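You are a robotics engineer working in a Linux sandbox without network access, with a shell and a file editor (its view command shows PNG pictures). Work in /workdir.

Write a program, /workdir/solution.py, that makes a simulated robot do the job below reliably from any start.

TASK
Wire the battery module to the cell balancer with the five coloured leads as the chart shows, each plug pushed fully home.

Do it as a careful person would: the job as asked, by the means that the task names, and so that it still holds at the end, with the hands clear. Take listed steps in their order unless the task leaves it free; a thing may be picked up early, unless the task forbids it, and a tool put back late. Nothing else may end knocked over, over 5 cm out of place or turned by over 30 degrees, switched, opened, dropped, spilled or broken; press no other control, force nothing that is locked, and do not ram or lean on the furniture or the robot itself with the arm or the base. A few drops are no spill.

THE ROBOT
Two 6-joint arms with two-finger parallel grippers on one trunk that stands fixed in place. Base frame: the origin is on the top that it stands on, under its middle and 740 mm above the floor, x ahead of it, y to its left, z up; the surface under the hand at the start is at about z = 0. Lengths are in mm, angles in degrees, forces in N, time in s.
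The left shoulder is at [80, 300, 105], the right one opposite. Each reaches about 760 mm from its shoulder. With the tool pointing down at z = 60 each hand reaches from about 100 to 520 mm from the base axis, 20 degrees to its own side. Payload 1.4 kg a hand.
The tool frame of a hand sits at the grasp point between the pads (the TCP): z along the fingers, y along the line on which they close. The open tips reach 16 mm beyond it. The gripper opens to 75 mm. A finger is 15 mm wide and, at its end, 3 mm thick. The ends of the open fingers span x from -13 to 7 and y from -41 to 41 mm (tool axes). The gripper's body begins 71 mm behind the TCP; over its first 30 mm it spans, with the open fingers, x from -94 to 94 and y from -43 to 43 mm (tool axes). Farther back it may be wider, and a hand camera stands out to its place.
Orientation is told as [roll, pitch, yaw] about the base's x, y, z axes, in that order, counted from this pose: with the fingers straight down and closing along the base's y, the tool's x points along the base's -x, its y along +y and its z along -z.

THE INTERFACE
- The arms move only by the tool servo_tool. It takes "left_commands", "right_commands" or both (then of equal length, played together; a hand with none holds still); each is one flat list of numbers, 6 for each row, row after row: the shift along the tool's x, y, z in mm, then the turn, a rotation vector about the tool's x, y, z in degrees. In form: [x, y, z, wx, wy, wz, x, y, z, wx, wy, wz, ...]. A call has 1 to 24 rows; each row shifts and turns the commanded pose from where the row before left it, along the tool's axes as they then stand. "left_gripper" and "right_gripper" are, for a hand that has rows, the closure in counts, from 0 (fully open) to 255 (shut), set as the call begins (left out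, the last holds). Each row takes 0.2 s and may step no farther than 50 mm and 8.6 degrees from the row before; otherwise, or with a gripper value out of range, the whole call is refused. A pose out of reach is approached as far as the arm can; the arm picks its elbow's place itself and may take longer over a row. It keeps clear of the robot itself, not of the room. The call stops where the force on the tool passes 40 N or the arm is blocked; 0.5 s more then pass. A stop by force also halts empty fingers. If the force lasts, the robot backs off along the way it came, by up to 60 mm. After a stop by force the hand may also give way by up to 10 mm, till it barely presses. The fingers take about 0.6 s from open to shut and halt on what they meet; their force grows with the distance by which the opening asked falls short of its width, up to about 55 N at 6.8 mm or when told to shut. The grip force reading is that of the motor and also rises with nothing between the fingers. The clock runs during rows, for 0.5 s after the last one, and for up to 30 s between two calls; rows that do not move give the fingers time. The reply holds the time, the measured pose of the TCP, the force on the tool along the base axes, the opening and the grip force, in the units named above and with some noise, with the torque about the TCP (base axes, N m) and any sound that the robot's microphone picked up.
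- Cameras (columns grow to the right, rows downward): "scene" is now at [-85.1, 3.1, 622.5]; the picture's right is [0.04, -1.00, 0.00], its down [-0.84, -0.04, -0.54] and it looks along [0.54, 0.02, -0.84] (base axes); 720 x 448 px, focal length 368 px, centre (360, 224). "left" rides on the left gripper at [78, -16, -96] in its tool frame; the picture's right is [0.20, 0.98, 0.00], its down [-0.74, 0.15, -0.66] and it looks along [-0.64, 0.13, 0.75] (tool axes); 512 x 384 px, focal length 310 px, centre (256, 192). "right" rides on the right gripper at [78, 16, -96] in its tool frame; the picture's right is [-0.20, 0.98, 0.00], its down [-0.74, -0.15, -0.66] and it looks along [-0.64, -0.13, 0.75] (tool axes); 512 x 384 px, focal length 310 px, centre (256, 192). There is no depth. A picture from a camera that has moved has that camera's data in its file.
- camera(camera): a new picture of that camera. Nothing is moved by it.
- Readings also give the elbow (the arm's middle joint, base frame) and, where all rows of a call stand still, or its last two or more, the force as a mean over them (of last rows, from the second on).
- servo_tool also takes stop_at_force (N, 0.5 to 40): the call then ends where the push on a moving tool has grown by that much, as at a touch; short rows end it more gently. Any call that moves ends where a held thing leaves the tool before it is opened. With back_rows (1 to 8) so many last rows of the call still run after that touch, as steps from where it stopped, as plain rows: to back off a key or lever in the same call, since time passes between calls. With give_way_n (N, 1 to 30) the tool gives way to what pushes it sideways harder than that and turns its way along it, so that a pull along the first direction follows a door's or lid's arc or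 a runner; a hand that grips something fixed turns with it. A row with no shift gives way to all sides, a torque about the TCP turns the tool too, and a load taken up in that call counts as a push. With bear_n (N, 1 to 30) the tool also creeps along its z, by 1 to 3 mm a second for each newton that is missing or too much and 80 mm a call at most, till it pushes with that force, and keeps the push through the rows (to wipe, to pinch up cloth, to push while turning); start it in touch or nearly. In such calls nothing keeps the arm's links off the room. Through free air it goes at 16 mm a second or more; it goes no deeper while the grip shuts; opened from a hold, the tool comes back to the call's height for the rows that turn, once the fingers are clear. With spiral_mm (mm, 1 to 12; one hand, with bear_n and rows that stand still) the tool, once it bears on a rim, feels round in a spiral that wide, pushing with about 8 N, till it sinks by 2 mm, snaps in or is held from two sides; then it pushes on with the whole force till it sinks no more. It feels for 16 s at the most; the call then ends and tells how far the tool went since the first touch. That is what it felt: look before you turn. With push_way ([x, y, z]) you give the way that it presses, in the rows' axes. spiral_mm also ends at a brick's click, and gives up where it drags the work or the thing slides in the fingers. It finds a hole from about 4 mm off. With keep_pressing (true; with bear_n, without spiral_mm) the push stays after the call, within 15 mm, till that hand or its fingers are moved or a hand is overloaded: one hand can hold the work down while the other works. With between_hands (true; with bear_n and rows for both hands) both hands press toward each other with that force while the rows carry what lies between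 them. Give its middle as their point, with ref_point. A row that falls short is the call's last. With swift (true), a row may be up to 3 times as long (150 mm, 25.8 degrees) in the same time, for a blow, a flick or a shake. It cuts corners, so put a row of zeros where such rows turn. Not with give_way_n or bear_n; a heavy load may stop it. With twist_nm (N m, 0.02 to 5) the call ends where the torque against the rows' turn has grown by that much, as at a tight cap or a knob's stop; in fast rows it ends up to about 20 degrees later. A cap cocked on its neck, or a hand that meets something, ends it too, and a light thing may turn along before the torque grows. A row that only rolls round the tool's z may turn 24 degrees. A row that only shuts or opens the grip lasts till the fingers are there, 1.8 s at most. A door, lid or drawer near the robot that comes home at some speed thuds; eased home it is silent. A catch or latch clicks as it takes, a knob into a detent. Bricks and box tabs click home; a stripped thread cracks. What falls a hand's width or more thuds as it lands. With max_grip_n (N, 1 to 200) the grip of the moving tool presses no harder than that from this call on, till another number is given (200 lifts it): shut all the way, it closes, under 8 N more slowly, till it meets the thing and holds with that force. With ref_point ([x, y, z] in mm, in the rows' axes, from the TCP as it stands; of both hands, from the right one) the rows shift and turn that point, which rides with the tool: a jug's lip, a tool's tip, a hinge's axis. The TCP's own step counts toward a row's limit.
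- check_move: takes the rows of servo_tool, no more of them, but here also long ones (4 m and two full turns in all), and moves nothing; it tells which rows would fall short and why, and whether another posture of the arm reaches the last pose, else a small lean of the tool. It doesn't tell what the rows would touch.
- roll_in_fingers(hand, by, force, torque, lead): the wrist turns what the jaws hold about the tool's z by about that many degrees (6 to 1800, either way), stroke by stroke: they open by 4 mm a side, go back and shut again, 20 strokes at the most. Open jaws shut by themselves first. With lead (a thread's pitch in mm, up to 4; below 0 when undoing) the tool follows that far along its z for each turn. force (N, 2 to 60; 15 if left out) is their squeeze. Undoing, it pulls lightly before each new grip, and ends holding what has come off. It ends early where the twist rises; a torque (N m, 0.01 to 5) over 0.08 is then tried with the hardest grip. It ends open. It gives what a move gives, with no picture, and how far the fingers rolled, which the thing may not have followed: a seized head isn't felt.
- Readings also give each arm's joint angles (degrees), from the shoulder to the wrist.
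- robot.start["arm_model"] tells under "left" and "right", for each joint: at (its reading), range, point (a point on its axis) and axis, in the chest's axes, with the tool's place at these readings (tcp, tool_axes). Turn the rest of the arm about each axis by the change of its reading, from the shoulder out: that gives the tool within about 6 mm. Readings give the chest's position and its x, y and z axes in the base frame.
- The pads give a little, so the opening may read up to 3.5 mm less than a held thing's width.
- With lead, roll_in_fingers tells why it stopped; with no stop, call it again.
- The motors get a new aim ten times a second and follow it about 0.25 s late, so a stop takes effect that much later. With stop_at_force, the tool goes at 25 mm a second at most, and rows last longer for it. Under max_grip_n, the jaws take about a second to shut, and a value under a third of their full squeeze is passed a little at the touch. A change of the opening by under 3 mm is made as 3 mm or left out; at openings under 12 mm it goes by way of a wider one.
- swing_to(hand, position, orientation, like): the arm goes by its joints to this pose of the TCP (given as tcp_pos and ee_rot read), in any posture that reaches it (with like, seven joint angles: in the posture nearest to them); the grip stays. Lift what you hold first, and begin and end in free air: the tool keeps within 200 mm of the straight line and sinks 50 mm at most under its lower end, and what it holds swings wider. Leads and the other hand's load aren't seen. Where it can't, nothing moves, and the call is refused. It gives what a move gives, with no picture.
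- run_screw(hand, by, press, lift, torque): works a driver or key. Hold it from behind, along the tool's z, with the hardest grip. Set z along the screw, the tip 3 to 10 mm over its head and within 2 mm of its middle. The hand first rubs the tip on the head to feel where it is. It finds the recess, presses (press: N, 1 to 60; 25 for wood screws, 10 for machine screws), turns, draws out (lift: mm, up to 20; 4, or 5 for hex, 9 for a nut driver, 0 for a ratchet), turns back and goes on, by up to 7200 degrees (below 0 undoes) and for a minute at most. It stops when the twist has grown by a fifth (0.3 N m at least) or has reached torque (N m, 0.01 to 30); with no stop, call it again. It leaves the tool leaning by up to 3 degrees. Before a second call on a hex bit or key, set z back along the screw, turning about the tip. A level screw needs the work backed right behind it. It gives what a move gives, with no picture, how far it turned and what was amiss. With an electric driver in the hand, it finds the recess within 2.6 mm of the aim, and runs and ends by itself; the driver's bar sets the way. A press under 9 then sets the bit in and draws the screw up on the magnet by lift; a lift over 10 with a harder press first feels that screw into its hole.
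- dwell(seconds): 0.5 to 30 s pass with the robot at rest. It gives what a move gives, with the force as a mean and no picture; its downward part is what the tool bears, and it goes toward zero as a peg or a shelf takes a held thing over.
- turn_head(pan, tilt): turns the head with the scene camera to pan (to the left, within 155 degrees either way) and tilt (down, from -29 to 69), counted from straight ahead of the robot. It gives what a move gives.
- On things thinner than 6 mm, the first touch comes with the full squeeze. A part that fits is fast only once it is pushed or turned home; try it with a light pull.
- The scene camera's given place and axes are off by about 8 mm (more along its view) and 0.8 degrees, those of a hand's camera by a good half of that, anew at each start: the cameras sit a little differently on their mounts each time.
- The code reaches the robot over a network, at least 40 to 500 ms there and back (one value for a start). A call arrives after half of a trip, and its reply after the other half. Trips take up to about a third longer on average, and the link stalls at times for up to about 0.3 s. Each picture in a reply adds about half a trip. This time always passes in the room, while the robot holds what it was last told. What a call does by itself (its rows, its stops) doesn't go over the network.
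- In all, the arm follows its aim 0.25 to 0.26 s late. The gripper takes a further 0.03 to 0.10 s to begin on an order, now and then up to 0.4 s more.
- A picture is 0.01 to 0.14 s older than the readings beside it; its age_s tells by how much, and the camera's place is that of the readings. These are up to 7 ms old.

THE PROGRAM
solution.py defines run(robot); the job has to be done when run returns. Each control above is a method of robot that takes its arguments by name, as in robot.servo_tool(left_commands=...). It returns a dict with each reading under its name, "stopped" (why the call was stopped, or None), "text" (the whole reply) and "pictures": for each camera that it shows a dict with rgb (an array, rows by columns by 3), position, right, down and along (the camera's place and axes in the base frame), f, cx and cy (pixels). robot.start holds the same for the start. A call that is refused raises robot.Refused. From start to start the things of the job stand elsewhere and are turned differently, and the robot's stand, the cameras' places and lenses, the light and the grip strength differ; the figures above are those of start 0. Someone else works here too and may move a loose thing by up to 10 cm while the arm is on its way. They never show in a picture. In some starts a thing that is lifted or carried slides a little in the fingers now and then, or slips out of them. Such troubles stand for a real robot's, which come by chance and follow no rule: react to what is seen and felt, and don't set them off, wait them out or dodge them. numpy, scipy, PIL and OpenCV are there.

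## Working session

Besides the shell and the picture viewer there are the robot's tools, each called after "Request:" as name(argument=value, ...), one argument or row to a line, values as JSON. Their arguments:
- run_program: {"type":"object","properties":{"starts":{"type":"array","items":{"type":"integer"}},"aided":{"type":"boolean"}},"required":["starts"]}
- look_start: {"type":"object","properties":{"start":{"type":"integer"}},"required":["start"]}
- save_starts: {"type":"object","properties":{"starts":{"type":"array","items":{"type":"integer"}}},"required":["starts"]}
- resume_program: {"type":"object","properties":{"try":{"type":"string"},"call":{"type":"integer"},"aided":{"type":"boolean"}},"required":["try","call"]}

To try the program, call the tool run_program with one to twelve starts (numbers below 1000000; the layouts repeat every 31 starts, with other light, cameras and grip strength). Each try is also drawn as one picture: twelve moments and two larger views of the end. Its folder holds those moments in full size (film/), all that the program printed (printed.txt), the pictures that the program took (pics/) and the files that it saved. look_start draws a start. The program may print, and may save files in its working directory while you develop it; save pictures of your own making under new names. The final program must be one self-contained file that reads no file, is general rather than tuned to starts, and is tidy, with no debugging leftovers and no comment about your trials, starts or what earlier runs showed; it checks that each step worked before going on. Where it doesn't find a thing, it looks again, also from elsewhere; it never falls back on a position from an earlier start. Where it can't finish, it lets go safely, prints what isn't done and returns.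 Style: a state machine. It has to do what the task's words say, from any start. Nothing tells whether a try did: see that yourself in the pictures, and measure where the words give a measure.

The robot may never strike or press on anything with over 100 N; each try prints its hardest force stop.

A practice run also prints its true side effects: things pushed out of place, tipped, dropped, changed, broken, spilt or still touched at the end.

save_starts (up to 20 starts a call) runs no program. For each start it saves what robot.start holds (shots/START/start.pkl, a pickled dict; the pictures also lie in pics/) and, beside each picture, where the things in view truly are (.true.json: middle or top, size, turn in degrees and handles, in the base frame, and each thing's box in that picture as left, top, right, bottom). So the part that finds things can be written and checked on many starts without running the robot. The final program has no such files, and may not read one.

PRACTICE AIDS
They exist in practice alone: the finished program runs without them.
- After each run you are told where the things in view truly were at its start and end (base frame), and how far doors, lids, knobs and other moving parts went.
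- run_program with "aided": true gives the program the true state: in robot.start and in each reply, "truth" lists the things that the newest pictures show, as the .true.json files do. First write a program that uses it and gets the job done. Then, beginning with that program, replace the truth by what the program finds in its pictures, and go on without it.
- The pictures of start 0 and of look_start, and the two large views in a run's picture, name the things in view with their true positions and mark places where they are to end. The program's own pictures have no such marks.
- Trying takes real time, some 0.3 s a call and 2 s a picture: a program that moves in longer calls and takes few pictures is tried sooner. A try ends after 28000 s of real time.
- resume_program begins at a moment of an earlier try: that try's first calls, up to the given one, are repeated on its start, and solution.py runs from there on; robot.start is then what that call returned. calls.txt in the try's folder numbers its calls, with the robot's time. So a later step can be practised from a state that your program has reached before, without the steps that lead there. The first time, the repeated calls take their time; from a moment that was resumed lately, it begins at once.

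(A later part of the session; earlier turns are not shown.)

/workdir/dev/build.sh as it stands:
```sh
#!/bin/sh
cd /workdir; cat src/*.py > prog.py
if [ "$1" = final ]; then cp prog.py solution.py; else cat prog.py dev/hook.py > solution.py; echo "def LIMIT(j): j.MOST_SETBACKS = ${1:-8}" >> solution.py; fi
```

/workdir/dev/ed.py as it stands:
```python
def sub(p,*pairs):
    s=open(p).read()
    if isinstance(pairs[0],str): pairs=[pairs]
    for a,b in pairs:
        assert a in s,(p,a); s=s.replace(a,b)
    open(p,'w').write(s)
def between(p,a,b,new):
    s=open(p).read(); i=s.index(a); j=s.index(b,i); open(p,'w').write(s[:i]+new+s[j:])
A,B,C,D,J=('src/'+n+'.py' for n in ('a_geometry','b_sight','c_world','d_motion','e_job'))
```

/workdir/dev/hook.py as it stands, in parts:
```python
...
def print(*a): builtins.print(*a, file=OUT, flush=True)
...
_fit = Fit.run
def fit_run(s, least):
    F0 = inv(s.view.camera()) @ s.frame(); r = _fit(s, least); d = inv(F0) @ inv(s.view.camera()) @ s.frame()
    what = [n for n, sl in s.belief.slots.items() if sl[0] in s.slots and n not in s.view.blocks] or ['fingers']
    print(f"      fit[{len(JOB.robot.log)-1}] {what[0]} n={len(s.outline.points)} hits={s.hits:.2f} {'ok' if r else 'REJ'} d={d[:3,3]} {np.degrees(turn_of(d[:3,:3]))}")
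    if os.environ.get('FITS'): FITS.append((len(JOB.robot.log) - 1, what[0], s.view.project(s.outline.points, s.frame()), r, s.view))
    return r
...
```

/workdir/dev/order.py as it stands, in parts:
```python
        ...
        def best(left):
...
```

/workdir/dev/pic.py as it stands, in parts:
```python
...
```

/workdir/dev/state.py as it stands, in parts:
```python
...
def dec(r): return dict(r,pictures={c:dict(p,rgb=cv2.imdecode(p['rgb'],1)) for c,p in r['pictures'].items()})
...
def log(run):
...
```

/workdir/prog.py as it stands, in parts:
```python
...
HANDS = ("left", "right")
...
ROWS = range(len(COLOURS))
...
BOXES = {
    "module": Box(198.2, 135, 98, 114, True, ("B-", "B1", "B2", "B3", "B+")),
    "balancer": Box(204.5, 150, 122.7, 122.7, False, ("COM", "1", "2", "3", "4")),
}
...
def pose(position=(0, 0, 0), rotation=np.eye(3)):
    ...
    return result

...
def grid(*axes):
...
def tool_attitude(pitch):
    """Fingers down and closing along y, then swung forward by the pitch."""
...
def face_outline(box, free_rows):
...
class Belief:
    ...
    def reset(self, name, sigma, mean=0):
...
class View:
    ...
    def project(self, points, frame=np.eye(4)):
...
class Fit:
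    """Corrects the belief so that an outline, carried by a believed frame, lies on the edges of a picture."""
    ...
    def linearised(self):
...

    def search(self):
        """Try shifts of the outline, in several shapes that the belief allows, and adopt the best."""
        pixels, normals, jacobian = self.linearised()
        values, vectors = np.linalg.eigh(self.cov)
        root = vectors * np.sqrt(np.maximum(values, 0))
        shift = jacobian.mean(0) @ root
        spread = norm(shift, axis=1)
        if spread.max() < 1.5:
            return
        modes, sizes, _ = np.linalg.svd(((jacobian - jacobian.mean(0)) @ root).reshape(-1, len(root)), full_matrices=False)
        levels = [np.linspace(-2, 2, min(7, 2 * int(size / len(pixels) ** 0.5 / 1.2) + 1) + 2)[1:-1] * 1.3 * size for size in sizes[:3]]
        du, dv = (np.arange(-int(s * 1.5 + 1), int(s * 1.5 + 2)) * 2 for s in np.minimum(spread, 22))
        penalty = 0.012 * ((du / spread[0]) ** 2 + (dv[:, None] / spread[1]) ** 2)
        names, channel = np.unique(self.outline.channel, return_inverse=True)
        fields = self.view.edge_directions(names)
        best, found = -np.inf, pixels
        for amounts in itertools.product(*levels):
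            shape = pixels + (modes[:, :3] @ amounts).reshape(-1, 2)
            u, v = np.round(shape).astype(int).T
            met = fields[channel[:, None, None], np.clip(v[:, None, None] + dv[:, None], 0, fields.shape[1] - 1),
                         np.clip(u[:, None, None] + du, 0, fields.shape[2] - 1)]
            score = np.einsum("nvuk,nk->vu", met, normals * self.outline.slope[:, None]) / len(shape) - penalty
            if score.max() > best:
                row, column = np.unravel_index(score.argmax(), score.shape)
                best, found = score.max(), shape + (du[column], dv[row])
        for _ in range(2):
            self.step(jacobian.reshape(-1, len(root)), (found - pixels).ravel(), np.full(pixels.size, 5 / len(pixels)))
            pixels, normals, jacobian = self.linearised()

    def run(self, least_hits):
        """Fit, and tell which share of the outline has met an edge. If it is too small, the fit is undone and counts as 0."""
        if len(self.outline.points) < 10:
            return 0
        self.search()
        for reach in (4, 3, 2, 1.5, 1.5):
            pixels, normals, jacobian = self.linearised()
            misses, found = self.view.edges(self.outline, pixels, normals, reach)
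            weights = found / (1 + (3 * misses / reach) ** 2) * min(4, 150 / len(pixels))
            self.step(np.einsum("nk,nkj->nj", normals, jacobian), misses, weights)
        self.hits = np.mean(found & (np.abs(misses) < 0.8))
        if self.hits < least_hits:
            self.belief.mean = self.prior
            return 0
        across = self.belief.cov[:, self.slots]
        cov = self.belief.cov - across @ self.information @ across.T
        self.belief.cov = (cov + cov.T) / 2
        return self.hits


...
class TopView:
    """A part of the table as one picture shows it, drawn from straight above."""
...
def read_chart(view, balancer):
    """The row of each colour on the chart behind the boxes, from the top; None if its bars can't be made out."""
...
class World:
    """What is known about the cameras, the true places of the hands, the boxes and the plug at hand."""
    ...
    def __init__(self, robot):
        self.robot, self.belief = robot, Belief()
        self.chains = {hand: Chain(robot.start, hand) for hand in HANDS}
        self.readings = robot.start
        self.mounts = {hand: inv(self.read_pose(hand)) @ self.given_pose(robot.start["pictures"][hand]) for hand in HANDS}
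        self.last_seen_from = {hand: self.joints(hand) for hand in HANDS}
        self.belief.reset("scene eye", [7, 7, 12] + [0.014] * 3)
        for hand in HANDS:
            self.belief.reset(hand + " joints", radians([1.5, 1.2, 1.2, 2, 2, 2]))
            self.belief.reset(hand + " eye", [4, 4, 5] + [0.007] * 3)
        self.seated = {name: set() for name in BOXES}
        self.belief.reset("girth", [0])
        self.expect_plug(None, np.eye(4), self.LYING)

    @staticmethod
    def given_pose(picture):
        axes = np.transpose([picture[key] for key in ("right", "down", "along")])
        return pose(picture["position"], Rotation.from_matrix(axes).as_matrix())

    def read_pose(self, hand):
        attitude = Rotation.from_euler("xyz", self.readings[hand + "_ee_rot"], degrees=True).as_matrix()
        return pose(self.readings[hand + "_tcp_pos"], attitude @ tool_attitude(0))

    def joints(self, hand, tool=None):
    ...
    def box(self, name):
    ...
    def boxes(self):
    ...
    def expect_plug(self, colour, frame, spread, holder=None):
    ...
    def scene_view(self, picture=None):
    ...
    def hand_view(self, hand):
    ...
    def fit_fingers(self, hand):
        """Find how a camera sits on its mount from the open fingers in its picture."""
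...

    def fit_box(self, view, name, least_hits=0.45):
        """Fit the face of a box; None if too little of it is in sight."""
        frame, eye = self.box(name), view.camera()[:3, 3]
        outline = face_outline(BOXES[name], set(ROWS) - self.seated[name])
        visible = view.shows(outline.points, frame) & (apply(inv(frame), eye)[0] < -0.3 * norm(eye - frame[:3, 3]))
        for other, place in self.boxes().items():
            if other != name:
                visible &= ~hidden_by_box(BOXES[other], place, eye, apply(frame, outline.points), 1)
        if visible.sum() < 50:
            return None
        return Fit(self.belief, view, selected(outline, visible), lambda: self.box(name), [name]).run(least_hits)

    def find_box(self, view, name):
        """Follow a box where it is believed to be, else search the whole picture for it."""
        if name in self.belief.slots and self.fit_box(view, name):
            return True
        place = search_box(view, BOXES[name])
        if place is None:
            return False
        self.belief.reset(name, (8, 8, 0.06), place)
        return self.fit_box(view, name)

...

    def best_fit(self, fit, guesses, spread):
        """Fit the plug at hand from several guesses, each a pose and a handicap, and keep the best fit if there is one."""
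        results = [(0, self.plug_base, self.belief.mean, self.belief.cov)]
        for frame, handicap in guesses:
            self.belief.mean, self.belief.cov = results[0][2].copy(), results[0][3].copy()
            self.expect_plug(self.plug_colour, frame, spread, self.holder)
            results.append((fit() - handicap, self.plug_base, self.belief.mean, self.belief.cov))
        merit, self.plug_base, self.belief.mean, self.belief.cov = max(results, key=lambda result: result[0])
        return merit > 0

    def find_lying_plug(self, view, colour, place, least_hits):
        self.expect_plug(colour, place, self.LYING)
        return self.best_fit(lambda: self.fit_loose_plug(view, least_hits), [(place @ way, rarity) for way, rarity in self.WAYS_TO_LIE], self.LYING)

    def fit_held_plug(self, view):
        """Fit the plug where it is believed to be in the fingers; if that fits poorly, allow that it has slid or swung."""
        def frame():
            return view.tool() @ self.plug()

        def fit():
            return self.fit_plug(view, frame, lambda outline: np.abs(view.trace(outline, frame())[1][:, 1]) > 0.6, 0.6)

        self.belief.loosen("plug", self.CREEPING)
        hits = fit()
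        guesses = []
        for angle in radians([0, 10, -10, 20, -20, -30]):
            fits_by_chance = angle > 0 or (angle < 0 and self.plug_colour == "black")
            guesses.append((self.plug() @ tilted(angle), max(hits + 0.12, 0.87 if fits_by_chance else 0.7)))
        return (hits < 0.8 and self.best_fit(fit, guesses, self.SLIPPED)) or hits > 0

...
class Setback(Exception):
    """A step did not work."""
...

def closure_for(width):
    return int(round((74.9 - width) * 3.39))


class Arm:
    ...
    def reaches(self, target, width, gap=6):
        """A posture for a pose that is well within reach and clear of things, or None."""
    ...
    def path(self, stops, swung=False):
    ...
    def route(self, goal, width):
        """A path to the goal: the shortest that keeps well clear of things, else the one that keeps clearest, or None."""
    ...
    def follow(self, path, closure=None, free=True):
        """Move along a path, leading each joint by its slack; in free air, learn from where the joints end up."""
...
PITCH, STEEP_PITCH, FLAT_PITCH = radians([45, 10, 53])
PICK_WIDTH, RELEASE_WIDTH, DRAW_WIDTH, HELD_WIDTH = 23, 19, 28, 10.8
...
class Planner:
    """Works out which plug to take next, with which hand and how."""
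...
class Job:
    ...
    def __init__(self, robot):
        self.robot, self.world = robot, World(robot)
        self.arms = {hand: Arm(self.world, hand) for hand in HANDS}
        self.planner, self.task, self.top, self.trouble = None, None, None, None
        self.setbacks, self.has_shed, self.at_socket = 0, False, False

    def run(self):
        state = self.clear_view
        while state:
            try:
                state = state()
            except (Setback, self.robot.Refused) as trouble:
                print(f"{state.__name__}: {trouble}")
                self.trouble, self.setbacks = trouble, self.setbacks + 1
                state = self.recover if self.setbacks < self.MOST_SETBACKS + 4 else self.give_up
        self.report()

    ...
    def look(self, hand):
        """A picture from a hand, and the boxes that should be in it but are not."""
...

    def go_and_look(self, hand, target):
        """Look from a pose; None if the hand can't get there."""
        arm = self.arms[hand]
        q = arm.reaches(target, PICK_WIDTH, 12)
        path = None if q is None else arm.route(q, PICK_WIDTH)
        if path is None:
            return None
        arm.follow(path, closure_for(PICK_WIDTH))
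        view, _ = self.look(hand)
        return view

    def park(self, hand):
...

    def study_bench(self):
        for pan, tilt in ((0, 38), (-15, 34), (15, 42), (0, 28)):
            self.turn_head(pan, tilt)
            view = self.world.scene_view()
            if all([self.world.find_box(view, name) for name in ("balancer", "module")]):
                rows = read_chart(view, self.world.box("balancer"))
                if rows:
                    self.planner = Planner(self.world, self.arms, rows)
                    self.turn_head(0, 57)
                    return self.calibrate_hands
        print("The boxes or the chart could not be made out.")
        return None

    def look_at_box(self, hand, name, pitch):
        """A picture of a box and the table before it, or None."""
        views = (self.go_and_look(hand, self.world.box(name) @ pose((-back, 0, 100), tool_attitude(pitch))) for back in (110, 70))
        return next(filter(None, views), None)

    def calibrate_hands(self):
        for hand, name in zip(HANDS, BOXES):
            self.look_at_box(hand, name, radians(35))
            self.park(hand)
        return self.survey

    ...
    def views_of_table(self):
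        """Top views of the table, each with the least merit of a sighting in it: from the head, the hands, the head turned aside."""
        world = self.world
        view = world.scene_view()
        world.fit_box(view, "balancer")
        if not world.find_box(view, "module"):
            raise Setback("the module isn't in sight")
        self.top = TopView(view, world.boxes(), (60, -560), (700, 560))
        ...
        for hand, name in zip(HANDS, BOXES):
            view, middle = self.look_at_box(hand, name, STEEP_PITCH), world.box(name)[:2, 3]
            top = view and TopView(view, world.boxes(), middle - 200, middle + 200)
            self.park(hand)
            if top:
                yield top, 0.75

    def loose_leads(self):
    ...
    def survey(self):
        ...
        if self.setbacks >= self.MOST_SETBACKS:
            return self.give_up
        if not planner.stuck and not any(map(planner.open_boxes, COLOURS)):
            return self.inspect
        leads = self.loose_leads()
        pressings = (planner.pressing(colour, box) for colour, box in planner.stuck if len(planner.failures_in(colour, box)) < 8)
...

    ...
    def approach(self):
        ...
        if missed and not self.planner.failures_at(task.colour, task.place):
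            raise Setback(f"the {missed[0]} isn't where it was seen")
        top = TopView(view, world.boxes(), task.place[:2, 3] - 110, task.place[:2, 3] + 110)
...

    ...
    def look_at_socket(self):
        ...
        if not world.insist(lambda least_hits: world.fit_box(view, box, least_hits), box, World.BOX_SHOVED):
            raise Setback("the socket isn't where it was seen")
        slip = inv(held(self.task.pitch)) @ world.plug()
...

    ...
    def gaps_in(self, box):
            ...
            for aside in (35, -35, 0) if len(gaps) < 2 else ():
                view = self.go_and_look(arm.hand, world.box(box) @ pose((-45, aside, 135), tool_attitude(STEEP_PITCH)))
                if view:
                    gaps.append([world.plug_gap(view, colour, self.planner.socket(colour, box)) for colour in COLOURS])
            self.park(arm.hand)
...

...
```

```bash
cd /workdir && cat > dev/calib.py <<'EOF'
# calib.py RUN... : replay the calibration of recorded runs with the present sight code; optional extra error (env ERR="dx dy dyaw")
import sys,glob,os,time; sys.path.insert(0,'.'); sys.path.insert(0,'dev')
from state import log,dec
from prog import *
import prog
class Play:
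    class Refused(Exception): pass
    def __init__(s,L): s.L=L; s.start=dec(L[0][2])
def setup(run):
    L=log(run); P=Play(L); w=World(P); cams=[(i,k['camera']) for i,(n,k,r) in enumerate(L) if n=='camera']
    def at(i): w.readings=dec(L[i-1][2]); P.camera=lambda camera: dec(L[i][2])
    for i,c in cams[:2]: at(i); w.fit_fingers(c)
    k=2
    while cams[k][1]=='scene':
        at(cams[k][0]); v=w.scene_view(); [w.find_box(v,n) for n in ('balancer','module')]; k+=1
    return w,at,cams[k:k+2],L
if __name__=='__main__':
  for pat in sys.argv[1:]:
    for d in sorted(glob.glob(f'runs/{pat}*')):
        run=d[5:]
        if not os.path.exists(d+'/log.pkl'): continue
        w,at,cams,L=setup(run); line=run+' '
        for (i,c),name in zip(cams,BOXES):
            at(i); v=w.hand_view(c)
            f=Fit(w.belief,v,face_outline(BOXES[name],ROWS),lambda: w.box(name),[name]); p0,_,J=f.linearised(); sp=np.sqrt(np.diag(J.mean(0)@f.cov@J.mean(0).T))
            t=time.time(); h=[w.fit_box(v,n) for n in BOXES]; p1=f.linearised()[0]
            line+=f"| {c[0]} spread {sp.round()} moved {(p1-p0).mean(0).round()} hits {[x and round(float(x),2) for x in h]} {time.time()-t:.1f}s "
        print(line)
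EOF
python3 dev/calib.py 023 | cut -c1-220; python3 dev/pic.py 023_start82 6 9 12 16
```

```text
023_start62 | l spread [22. 20.] moved [ 2. 12.] hits [0.99, 0.8] 0.6s | r spread [21. 17.] moved [22.  7.] hits [0.59, 0.95] 0.2s 
023_start65 | l spread [22. 20.] moved [-29.  -1.] hits [0.88, None] 0.6s | r spread [22. 20.] moved [-22.  -3.] hits [0.99, 0.98] 0.2s 
023_start72 | l spread [22. 20.] moved [-11.  -2.] hits [0.9, 0.92] 0.6s | r spread [21. 20.] moved [11.  6.] hits [0.84, 0.99] 0.1s 
023_start80 | l spread [21. 20.] moved [-16.   8.] hits [0.92, None] 0.6s | r spread [22. 20.] moved [16. 19.] hits [0.95, 0.88] 0.2s 
023_start81 | l spread [22. 19.] moved [8. 3.] hits [0.97, None] 0.9s | r spread [21. 20.] moved [12. -0.] hits [0.96, 0.96] 0.2s 
023_start82 | l spread [23. 21.] moved [0. 0.] hits [0, 0] 0.8s | r spread [23. 22.] moved [-7. -8.] hits [None, 0.7] 0.7s 
023_start84 | l spread [22. 19.] moved [ 17. -14.] hits [0.94, None] 0.9s | r spread [22. 21.] moved [ 8. -8.] hits [0.7, 0.9] 0.2s 
023_start86 | l spread [21. 19.] moved [-13.   4.] hits [0.92, None] 0.6s | r spread [20. 19.] moved [-1. -1.] hits [1.0, 1.0] 0.2s 
```

View /workdir/tmp/a.png

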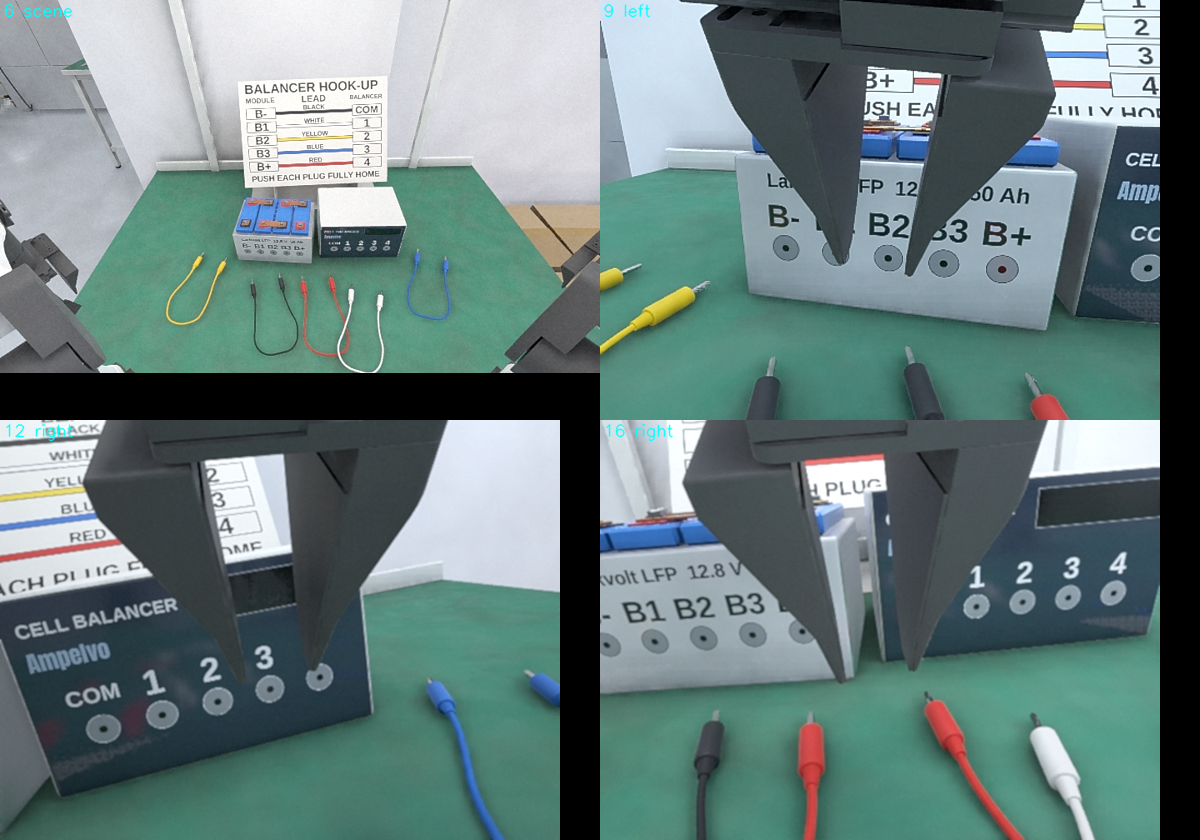

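```bash
cd /workdir && cat > tmp/e2.py <<'EOF'
import sys; sys.path.insert(0,'dev')
from ed import *
sub(B,
('''    def search(self):
        """Try shifts of the outline, in several shapes that the belief allows, and adopt the best."""''',
 '''    def search(self, offset):
        """Try shifts of the outline about an offset in pixels, in several shapes that the belief allows, and adopt the best."""'''),
('''            shape = pixels + (modes[:, :3] @ amounts).reshape(-1, 2)''','''            shape = pixels + offset + (modes[:, :3] @ amounts).reshape(-1, 2)'''),
('''    def run(self, least_hits):''','''    def run(self, least_hits, offset=(0, 0)):'''),
('''        self.search()''','''        self.search(offset)'''),
)
sub(C,
('''        self.belief.reset("scene eye", [7, 7, 12] + [0.014] * 3)
        for hand in HANDS:
            self.belief.reset(hand + " joints", radians([1.5, 1.2, 1.2, 2, 2, 2]))
            self.belief.reset(hand + " eye", [4, 4, 5] + [0.007] * 3)
''','''        self.start_afresh()
        for hand in HANDS:
            self.belief.reset(hand + " eye", [4, 4, 5] + [0.007] * 3)
'''),
('''    @staticmethod
    def given_pose(picture):''','''    def start_afresh(self):
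        """Forget where the boxes are, and what has been learnt about the head's camera and the arms."""
        self.belief.reset("scene eye", [7, 7, 12] + [0.014] * 3)
        for hand in HANDS:
            self.belief.reset(hand + " joints", radians([1.5, 1.2, 1.2, 2, 2, 2]))
        for name in self.boxes():
            del self.belief.slots[name]

    @staticmethod
    def given_pose(picture):'''),
('''    def fit_box(self, view, name, least_hits=0.45):''','''    def fit_box(self, view, name, least_hits=0.45, offset=(0, 0)):'''),
('''lambda: self.box(name), [name]).run(least_hits)
''','''lambda: self.box(name), [name]).run(least_hits, offset)

    def anchor(self, view, name):
        """Fit a box that may lie far from where it is believed to be. One socket looks like the next, so several fits compete."""
        return self.best_of(lambda *offset: self.fit_box(view, name, 0.65, offset) or 0, grid((0, -48, 48), (0, -40, 40)))
'''),
('''    def best_fit(self, fit, guesses, spread):
        """Fit the plug at hand from several guesses, each a pose and a handicap, and keep the best fit if there is one."""
        results = [(0, self.plug_base, self.belief.mean, self.belief.cov)]
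        for frame, handicap in guesses:
            self.belief.mean, self.belief.cov = results[0][2].copy(), results[0][3].copy()
            self.expect_plug(self.plug_colour, frame, spread, self.holder)
            results.append((fit() - handicap, self.plug_base, self.belief.mean, self.belief.cov))
        merit, self.plug_base, self.belief.mean, self.belief.cov = max(results, key=lambda result: result[0])
        return merit > 0
''','''    def best_plug(self, fit, guesses, spread):
        """Fit the plug at hand from several guesses, each a pose and a handicap."""
        def fit_from(frame, handicap):
            self.expect_plug(self.plug_colour, frame, spread, self.holder)
            return fit() - handicap
        return self.best_of(fit_from, guesses)
'''),
('''    def fit_box(self, view, name,''','''    def best_of(self, fit, guesses):
        """Fit a thing from several guesses, and keep the fit of the greatest merit if any has merit."""
        results = [(0, self.plug_base, self.belief.mean, self.belief.cov)]
        for guess in guesses:
            self.belief.mean, self.belief.cov = results[0][2].copy(), results[0][3].copy()
            results.append((fit(*guess), self.plug_base, self.belief.mean, self.belief.cov))
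        merit, self.plug_base, self.belief.mean, self.belief.cov = max(results, key=lambda result: result[0])
        return merit > 0

    def fit_box(self, view, name,'''),
('self.best_fit(lambda: self.fit_loose','self.best_plug(lambda: self.fit_loose'),
('self.best_fit(fit, guesses, self.SLIPPED)','self.best_plug(fit, guesses, self.SLIPPED)'),
)
sub(D,('''def closure_for(width):''','''class Lost(Setback):
    """A box is not where a hand's camera should see it."""


def closure_for(width):'''))
sub(J,
('''        self.setbacks, self.has_shed, self.at_socket = 0, False, False
''','''        self.setbacks, self.times_lost, self.has_shed, self.at_socket = 0, 0, False, False
'''),
('''                self.trouble, self.setbacks = trouble, self.setbacks + 1
''','''                self.trouble, self.setbacks = trouble, self.setbacks + 1
                self.times_lost += isinstance(trouble, Lost)
'''),
('''    def go_and_look(self, hand, target):
        """Look from a pose; None if the hand can't get there."""
        arm = self.arms[hand]
        q = arm.reaches(target, PICK_WIDTH, 12)
        path = None if q is None else arm.route(q, PICK_WIDTH)
        if path is None:
            return None
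        arm.follow(path, closure_for(PICK_WIDTH))
        view, _ = self.look(hand)
        return view
''','''    def go_to(self, hand, target):
        """Bring an empty hand to a pose from which to look, if it can get there."""
        arm = self.arms[hand]
        q = arm.reaches(target, PICK_WIDTH, 12)
        path = None if q is None else arm.route(q, PICK_WIDTH)
        if path is not None:
            arm.follow(path, closure_for(PICK_WIDTH))
        return path is not None
'''),
('''    def study_bench(self):
        for pan''','''    def study_bench(self):
        self.world.start_afresh()
        self.times_lost = 0
        for pan'''),
('''                rows = read_chart(view, self.world.box("balancer"))
                if rows:
                    self.planner = Planner(self.world, self.arms, rows)
''','''                rows = read_chart(view, self.world.box("balancer"))
                if rows or self.planner:
                    self.planner = self.planner or Planner(self.world, self.arms, rows)
'''),
('''    def look_at_box(self, hand, name, pitch):
        """A picture of a box and the table before it, or None."""
        views = (self.go_and_look(hand, self.world.box(name) @ pose((-back, 0, 100), tool_attitude(pitch))) for back in (110, 70))
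        return next(filter(None, views), None)

    def calibrate_hands(self):
        for hand, name in zip(HANDS, BOXES):
            self.look_at_box(hand, name, radians(35))
            self.park(hand)
''','''    def lookouts(self, name, pitch):
        """Poses from which a hand sees a box and the table before it."""
        return [self.world.box(name) @ pose((-back, aside, 100), tool_attitude(pitch)) for back, aside in ((110, 0), (70, 0), (110, 40), (110, -40))]

    def calibrate_hands(self):
        for hand, name in zip(HANDS, BOXES):
            for lookout in self.lookouts(name, radians(35)):
                if self.go_to(hand, lookout) and self.world.anchor(self.world.hand_view(hand), name):
                    self.look(hand)
                    break
            self.park(hand)
'''),
('''            view, middle = self.look_at_box(hand, name, STEEP_PITCH), world.box(name)[:2, 3]
            top = view and TopView(view, world.boxes(), middle - 200, middle + 200)
            self.park(hand)
            if top:
                yield top, 0.75
''','''            if any(self.go_to(hand, lookout) for lookout in self.lookouts(name, STEEP_PITCH)):
                (view, _), middle = self.look(hand), world.box(name)[:2, 3]
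                top = TopView(view, world.boxes(), middle - 200, middle + 200)
                self.park(hand)
                yield top, 0.75
'''),
('''            return self.give_up
        if not planner.stuck''','''            return self.give_up
        if self.times_lost > 1:
            return self.study_bench
        if not planner.stuck'''),
('''raise Setback(f"the {missed[0]} isn't where it was seen")''','''raise Lost(f"the {missed[0]} isn't where it was seen")'''),
('''raise Setback("the socket isn't where it was seen")''','''raise Lost("the socket isn't where it was seen")'''),
('''                view = self.go_and_look(arm.hand, world.box(box) @ pose((-45, aside, 135), tool_attitude(STEEP_PITCH)))
                if view:
''','''                if self.go_to(arm.hand, world.box(box) @ pose((-45, aside, 135), tool_attitude(STEEP_PITCH))):
                    view, _ = self.look(arm.hand)
'''),
)
sub('dev/hook.py',('def fit_run(s, least):','def fit_run(s, least, *a):'),('r = _fit(s, least);','r = _fit(s, least, *a);'))
sub('dev/calib.py',('t=time.time(); h=[w.fit_box(v,n) for n in BOXES];','t=time.time(); w.anchor(v,name); h=[w.fit_box(v,n) for n in BOXES];'),
('        print(line)','        print(line,*[np.r_[w.belief[n][:2].round(),np.degrees(w.belief[n][2]).round()] for n in BOXES])'))
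EOF
python3 tmp/e2.py && sh dev/build.sh 14 && python3 dev/calib.py 023 022 021 020_start9 | sed 's/spread \[[^]]*\]//g' | cut -c1-220
```

```text
023_start62 | l  moved [ 2. 12.] hits [0.99, 0.82] 4.8s | r  moved [22.  7.] hits [0.84, 0.95] 5.8s  [386. 123.  -3.] [359. -90.  -1.]
023_start65 | l  moved [-29.  -1.] hits [0.95, None] 5.0s | r  moved [-23.  -2.] hits [0.86, 0.98] 5.1s  [436.  77.   0.] [ 423. -131.    0.]
023_start72 | l  moved [-11.  -2.] hits [0.95, 0.92] 5.1s | r  moved [12.  6.] hits [None, 0.98] 4.6s  [415.  79.  -0.] [ 414. -136.   -0.]
023_start80 | l  moved [-16.   8.] hits [0.98, None] 5.0s | r  moved [16. 19.] hits [0.98, 0.92] 6.8s  [456. 172.   5.] [410. -35.   0.]
023_start81 | l  moved [8. 3.] hits [0.97, None] 7.0s | r  moved [11.  0.] hits [1.0, 0.96] 4.9s  [450.  67.  13.] [ 417. -139.    0.]
023_start82 | l  moved [0. 0.] hits [0, 0] 6.0s | r  moved [ 42. -19.] hits [None, 0.99] 5.4s  [424.  69.  -5.] [ 431. -157.   -1.]
023_start84 | l  moved [ 17. -14.] hits [0.94, None] 6.9s | r  moved [ 8. -7.] hits [None, 0.96] 5.1s  [426.  76.   6.] [ 427. -142.   -0.]
023_start86 | l  moved [-13.   4.] hits [0.98, None] 4.7s | r  moved [-1. -0.] hits [1.0, 1.0] 4.5s  [405.  83.  -1.] [ 419. -140.   -0.]
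022_start31 | l  moved [-2.  6.] hits [0.99, None] 4.9s | r  moved [20.  5.] hits [None, 0.85] 6.2s  [390. 124.  -3.] [365. -89.   0.]
022_start35 | l  moved [ 0. -3.] hits [0.99, None] 4.2s | r  moved [17. -5.] hits [None, 0.99] 4.4s  [397. 122.   6.] [367. -91.  -0.]
022_start36 | l  moved [-34.  -5.] hits [0.94, None] 7.3s | r  moved [15. 22.] hits [None, 0.96] 5.1s  [403.  89.   3.] [ 413. -134.   -0.]
022_start38 | l  moved [ 14. -17.] hits [0.95, 0.81] 5.7s | r  moved [-9. -4.] hits [0.89, 0.98] 4.6s  [458. 125.  -5.] [418. -90.  -1.]
022_start42 | l  moved [32. -7.] hits [0.98, 0.96] 5.0s | r  moved [5. 2.] hits [0.99, 0.99] 4.4s  [462. 120.   1.] [422. -94.  -1.]
022_start44 | l  moved [-20.   8.] hits [0.97, None] 4.8s | r  moved [9. 7.] hits [0.84, 0.98] 6.6s  [418. 121.   4.] [411. -87.  -0.]
022_start45 | l  moved [-17.  19.] hits [0.99, None] 4.7s | r  moved [19. 15.] hits [None, 0.95] 4.6s  [404.  79.  -2.] [ 407. -139.    0.]
022_start46 | l  moved [-16.   7.] hits [0.95, 0.94] 6.7s | r  moved [ 6. 14.] hits [None, 1.0] 4.5s  [393.  84.   1.] [ 412. -134.    0.]
022_start47 | l  moved [-12.  -4.] hits [0.97, None] 5.2s | r  moved [12.  5.] hits [0.96, 0.94] 6.6s  [458. 177.   1.] [424. -40.   0.]
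022_start48 | l  moved [-20.  -4.] hits [0.99, None] 4.8s | r  moved [ 4. 21.] hits [0.9, 0.86] 4.5s  [429.  83.  -1.] [ 416. -132.    0.]
021_start1 | l  moved [ 7. -4.] hits [0.98, None] 6.5s | r  moved [28. 10.] hits [None, 0.87] 4.2s  [442.  74.  -0.] [ 413. -143.   -0.]
021_start2 | l  moved [-9. -7.] hits [0.91, None] 6.7s | r  moved [-0.  2.] hits [0.99, 0.98] 4.9s  [452.  23.   6.] [ 420. -182.    1.]
021_start21 | l  moved [-10. -13.] hits [0.96, None] 6.6s | r  moved [ -9. -11.] hits [0.99, 0.91] 4.6s  [435. -28.  10.] [ 421. -232.    0.]
021_start23 | l  moved [16. -1.] hits [0.96, 0.83] 7.1s | r  moved [-15. -15.] hits [0.99, 0.99] 4.5s  [432.  67.   5.] [ 424. -138.    0.]
021_start6 | l  moved [ 11. -14.] hits [0.93, 0.89] 4.9s | r  moved [ 5. 13.] hits [None, 0.86] 4.7s  [415.  83.  -2.] [ 418. -137.   -1.]
021_start8 | l  moved [-19.  14.] hits [0.92, None] 6.9s | r  moved [15. -3.] hits [None, 1.0] 5.3s  [417.  76.   6.] [ 418. -143.    0.]
020_start9 | l  moved [-23.  17.] hits [0.93, None] 5.3s | r  moved [17.  3.] hits [None, 0.99] 7.2s  [440. 167.   7.] [412. -38.   0.]
```

```bash
cd /workdir && grep -nE "== TASK|^[a-z_]+: |!! stop" runs/023_start81/out.txt | sed -n 5,24p | cut -c1-110; cat dev/seg.sh
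```

```text
341:  == TASK Drawi white cover 0.0 (200 -52 6 h22) right DRAW to (171 54 6 h-1) cost 70
363:  == TASK Plugg white cover 0.0 (237 -123 6 h-52) left balancer lean 0 cost 11
440:enter: the plug has slipped in the fingers
460:  == TASK Plugg white cover 0.0 (255 -101 6 h-38) right balancer lean -30 cost 11
509:      !! stop stopped in row 2 (right hand): the force on the tool passed its limit at 40 N (the readings 
523:  == TASK Press white cover 1.0 (418 -107 40 h-1) left balancer lean -15 cost 70
548:  == TASK Plugg white cover 0.5 (306 -45 6 h-30) left module lean 0 cost -3
567:grasp: the fingers don't have the barrel
579:  == TASK Drawi white cover 0.0 (258 -74 6 h24) right DRAW to (210 -61 6 h4) cost 45
601:  == TASK Plugg white cover 0.0 (283 -37 6 h38) right module lean -30 cost 24
620:      !! stop stopped in row 1 (right hand): the force on the tool passed its limit at 40 N (the readings 
638:carry: the plug has slipped in the fingers
660:  == TASK Plugg white cover 0.0 (243 -12 6 h60) right module lean -30 cost 25
697:carry: the plug has slipped in the fingers
718:  == TASK Plugg white cover 0.0 (265 -37 6 h53) right module lean -30 cost 24
755:carry: the plug has slipped in the fingers
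776:  == TASK Plugg white cover 0.0 (285 -61 6 h53) right module lean -30 cost 23
891:  == TASK Plugg yellow cover 0.0 (427 245 6 h38) left module lean 0 cost -15
958:  == TASK Plugg yellow cover 0.0 (373 286 6 h60) left balancer lean 0 cost -7
1008:enter: the plug has slipped in the fingers
#!/bin/sh
# seg.sh RUN FROM TO : log between two call numbers, shortened
awk -v a=$2 -v b=$3 '/^\[/{n=substr($1,2)+0} n>=a&&n<b' runs/$1/out.txt | sed -E 's/ +/ /g; s/\[ /[/g'
```

```bash
cd /workdir && cat > tmp/c1.py <<'EOF'
import sys; sys.path.insert(0,'dev')
from calib import *
w,at,cams,L=setup('023_start82'); at(cams[0][0]); v=w.hand_view('left'); name='module'
im=np.ascontiguousarray(dec(L[cams[0][0]][2])['pictures']['left']['rgb'][...,::-1]); out=[]
m,c=w.belief.mean.copy(),w.belief.cov.copy()
o=face_outline(BOXES[name],ROWS)
def draw(t):
    a=im.copy()
    for p in v.project(o.points,w.box(name)): cv2.circle(a,tuple(p.round().astype(int)),1,(0,0,255),-1)
    a=np.ascontiguousarray(a[::-1,::-1]); cv2.putText(a,t,(5,20),0,.6,(0,255,255),1); out.append(a)
draw('prior')
for off in grid((0,-48,48),(0,-40,40)):
    w.belief.mean,w.belief.cov=m.copy(),c.copy(); h=w.fit_box(v,name,0.1,off); print(off,h); draw(f'{off} {h:.2f}')
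cv2.imwrite('tmp/a.png',np.vstack([np.hstack(out[:3]),np.hstack(out[3:6])]))
EOF
python3 tmp/c1.py
```

```text
[0. 0.] 0.3812154696132597
[  0. -40.] 0.30939226519337015
[ 0. 40.] 0.3812154696132597
[-48.   0.] 0.3812154696132597
[-48. -40.] 0.3812154696132597
[-48.  40.] 0.3812154696132597
[48.  0.] 0.3812154696132597
[ 48. -40.] 0.3812154696132597
[48. 40.] 0.3812154696132597
```

View /workdir/tmp/a.png

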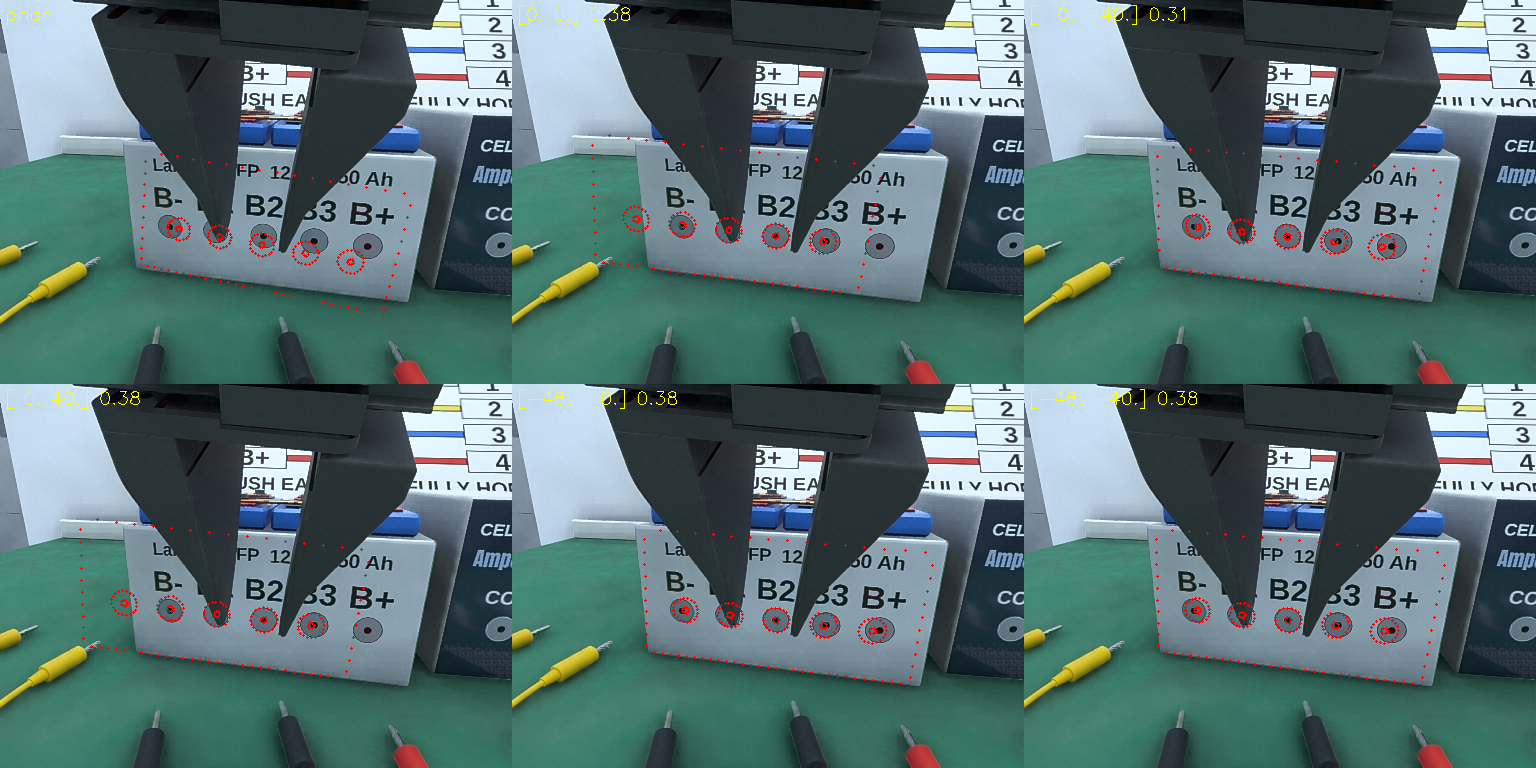

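```bash
cd /workdir && cat > tmp/e3.py <<'EOF'
import sys; sys.path.insert(0,'dev')
from ed import *
sub(B,
('''"""Try shifts of the outline about an offset in pixels, in several shapes that the belief allows, and adopt the best."""''',
 '''"""Try shifts of the outline, set off in its frame and in several shapes that the belief allows, and adopt the best."""'''),
('''        best, found = -np.inf, pixels
''','''        best, found, start = -np.inf, pixels, self.view.project(self.outline.points + offset, self.frame())
'''),
('''            shape = pixels + offset + (modes''','''            shape = start + (modes'''),
('''offset=(0, 0)):''','''offset=0):'''),
)
sub(C,('''offset=(0, 0)):''','''offset=0):'''),
('''lambda *offset: self.fit_box(view, name, 0.65, offset) or 0, grid((0, -48, 48), (0, -40, 40)))''',
 '''lambda *offset: self.fit_box(view, name, 0.65, offset) or 0, grid((0, -22, 22), (0, -34, 34), 0))'''),
('''self.belief.reset(name, (8, 8, 0.06), place)''','''self.belief.reset(name, (25, 25, 0.07), place)'''))
EOF
python3 tmp/e3.py && sh dev/build.sh 14 && python3 dev/calib.py 023 022 021 020_start9 | cut -c1-220
```

```text
023_start62 | l spread [23. 20.] moved [4. 9.] hits [0.99, 0.86] 5.2s | r spread [21. 18.] moved [16.  7.] hits [0.84, 0.97] 6.2s  [386. 125.  -3.] [360. -88.  -1.]
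023_start65 | l spread [24. 21.] moved [-23.   0.] hits [0.96, None] 7.2s | r spread [23. 20.] moved [-19.  -0.] hits [0.86, 0.98] 5.3s  [434.  75.  -0.] [ 420. -133.    0.]
023_start72 | l spread [24. 20.] moved [-4. -3.] hits [0.97, 0.9] 7.0s | r spread [22. 19.] moved [13.  3.] hits [None, 0.98] 4.5s  [419.  74.  -1.] [ 415. -141.   -1.]
023_start80 | l spread [23. 20.] moved [-8.  5.] hits [0.98, None] 4.9s | r spread [23. 20.] moved [18. 18.] hits [1.0, 0.91] 6.3s  [457. 168.   5.] [410. -39.   0.]
023_start81 | l spread [24. 19.] moved [5. 3.] hits [0.97, None] 6.9s | r spread [22. 20.] moved [6. 2.] hits [1.0, 0.97] 5.0s  [446.  69.  13.] [ 414. -138.    1.]
023_start82 | l spread [25. 21.] moved [-20.   6.] hits [0.93, None] 6.8s | r spread [26. 25.] moved [1. 3.] hits [None, 1.0] 7.9s  [403.  91.  -4.] [ 416. -135.    1.]
023_start84 | l spread [24. 20.] moved [ 14. -12.] hits [0.95, None] 6.9s | r spread [23. 21.] moved [ 5. -3.] hits [None, 0.96] 7.2s  [419.  77.   6.] [ 420. -141.   -0.]
023_start86 | l spread [23. 19.] moved [-11.   2.] hits [0.98, None] 6.2s | r spread [21. 19.] moved [-0. -1.] hits [1.0, 1.0] 4.2s  [406.  82.  -1.] [ 420. -140.   -0.]
022_start31 | l spread [23. 20.] moved [1. 5.] hits [0.98, None] 4.6s | r spread [22. 19.] moved [19.  6.] hits [None, 0.85] 6.4s  [387. 125.  -3.] [362. -89.   0.]
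022_start35 | l spread [22. 18.] moved [ 2. -5.] hits [0.99, None] 5.9s | r spread [21. 18.] moved [14. -7.] hits [None, 1.0] 5.6s  [400. 119.   6.] [369. -93.  -1.]
022_start36 | l spread [25. 20.] moved [-28.  -5.] hits [0.94, None] 7.0s | r spread [23. 20.] moved [18. 22.] hits [None, 0.97] 5.0s  [400.  85.   3.] [ 409. -138.   -0.]
022_start38 | l spread [24. 22.] moved [ 16. -15.] hits [0.95, 0.79] 5.5s | r spread [22. 19.] moved [-11.  -4.] hits [0.9, 0.98] 4.8s  [457. 124.  -6.] [417. -92.  -1.]
022_start42 | l spread [26. 22.] moved [22. -8.] hits [0.98, 0.94] 7.2s | r spread [22. 20.] moved [-5.  2.] hits [0.99, 0.99] 4.8s  [461. 124.   1.] [422. -91.  -0.]
022_start44 | l spread [24. 20.] moved [-17.   8.] hits [0.98, None] 6.9s | r spread [22. 19.] moved [13.  7.] hits [0.84, 0.98] 6.9s  [418. 117.   4.] [409. -91.  -0.]
022_start45 | l spread [24. 20.] moved [-14.  16.] hits [0.99, None] 6.7s | r spread [22. 20.] moved [16. 14.] hits [None, 0.96] 4.8s  [406.  79.  -2.] [ 409. -138.    0.]
022_start46 | l spread [24. 20.] moved [-16.   6.] hits [0.95, 0.92] 6.9s | r spread [22. 20.] moved [ 6. 12.] hits [None, 1.0] 4.7s  [396.  81.   1.] [ 414. -136.   -0.]
022_start47 | l spread [25. 23.] moved [-13.  -0.] hits [0.96, None] 5.6s | r spread [23. 20.] moved [13.  9.] hits [0.96, 0.96] 7.2s  [451. 175.   1.] [416. -41.   0.]
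022_start48 | l spread [24. 21.] moved [-16.  -4.] hits [0.97, None] 7.0s | r spread [23. 20.] moved [ 8. 22.] hits [0.89, 0.89] 5.2s  [424.  78.  -2.] [ 409. -137.   -0.]
021_start1 | l spread [25. 21.] moved [ 3. -4.] hits [0.98, None] 6.9s | r spread [22. 19.] moved [24.  9.] hits [None, 0.88] 4.5s  [443.  72.  -1.] [ 412. -145.   -1.]
021_start2 | l spread [24. 20.] moved [-11.  -8.] hits [0.91, None] 7.1s | r spread [23. 22.] moved [-4.  4.] hits [0.99, 0.98] 5.4s  [450.  22.   6.] [ 417. -183.    1.]
021_start21 | l spread [24. 21.] moved [ -2. -12.] hits [0.95, None] 7.2s | r spread [21. 21.] moved [ -9. -11.] hits [1.0, 0.91] 4.8s  [435. -29.  10.] [ 421. -233.    0.]
021_start23 | l spread [26. 21.] moved [10.  0.] hits [0.96, 0.87] 7.2s | r spread [22. 20.] moved [-16. -13.] hits [0.99, 0.99] 4.7s  [428.  68.   5.] [ 420. -138.    0.]
021_start6 | l spread [24. 20.] moved [  6. -14.] hits [0.95, 0.91] 6.7s | r spread [21. 19.] moved [-1. 12.] hits [None, 0.87] 4.7s  [415.  83.  -2.] [ 418. -137.   -1.]
021_start8 | l spread [25. 20.] moved [-17.  15.] hits [0.93, None] 6.8s | r spread [23. 21.] moved [14.  1.] hits [None, 1.0] 6.8s  [413.  79.   6.] [ 415. -140.    1.]
020_start9 | l spread [24. 20.] moved [-17.  16.] hits [0.93, None] 4.8s | r spread [22. 19.] moved [17.  2.] hits [None, 0.99] 6.7s  [442. 165.   7.] [414. -40.   0.]
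```

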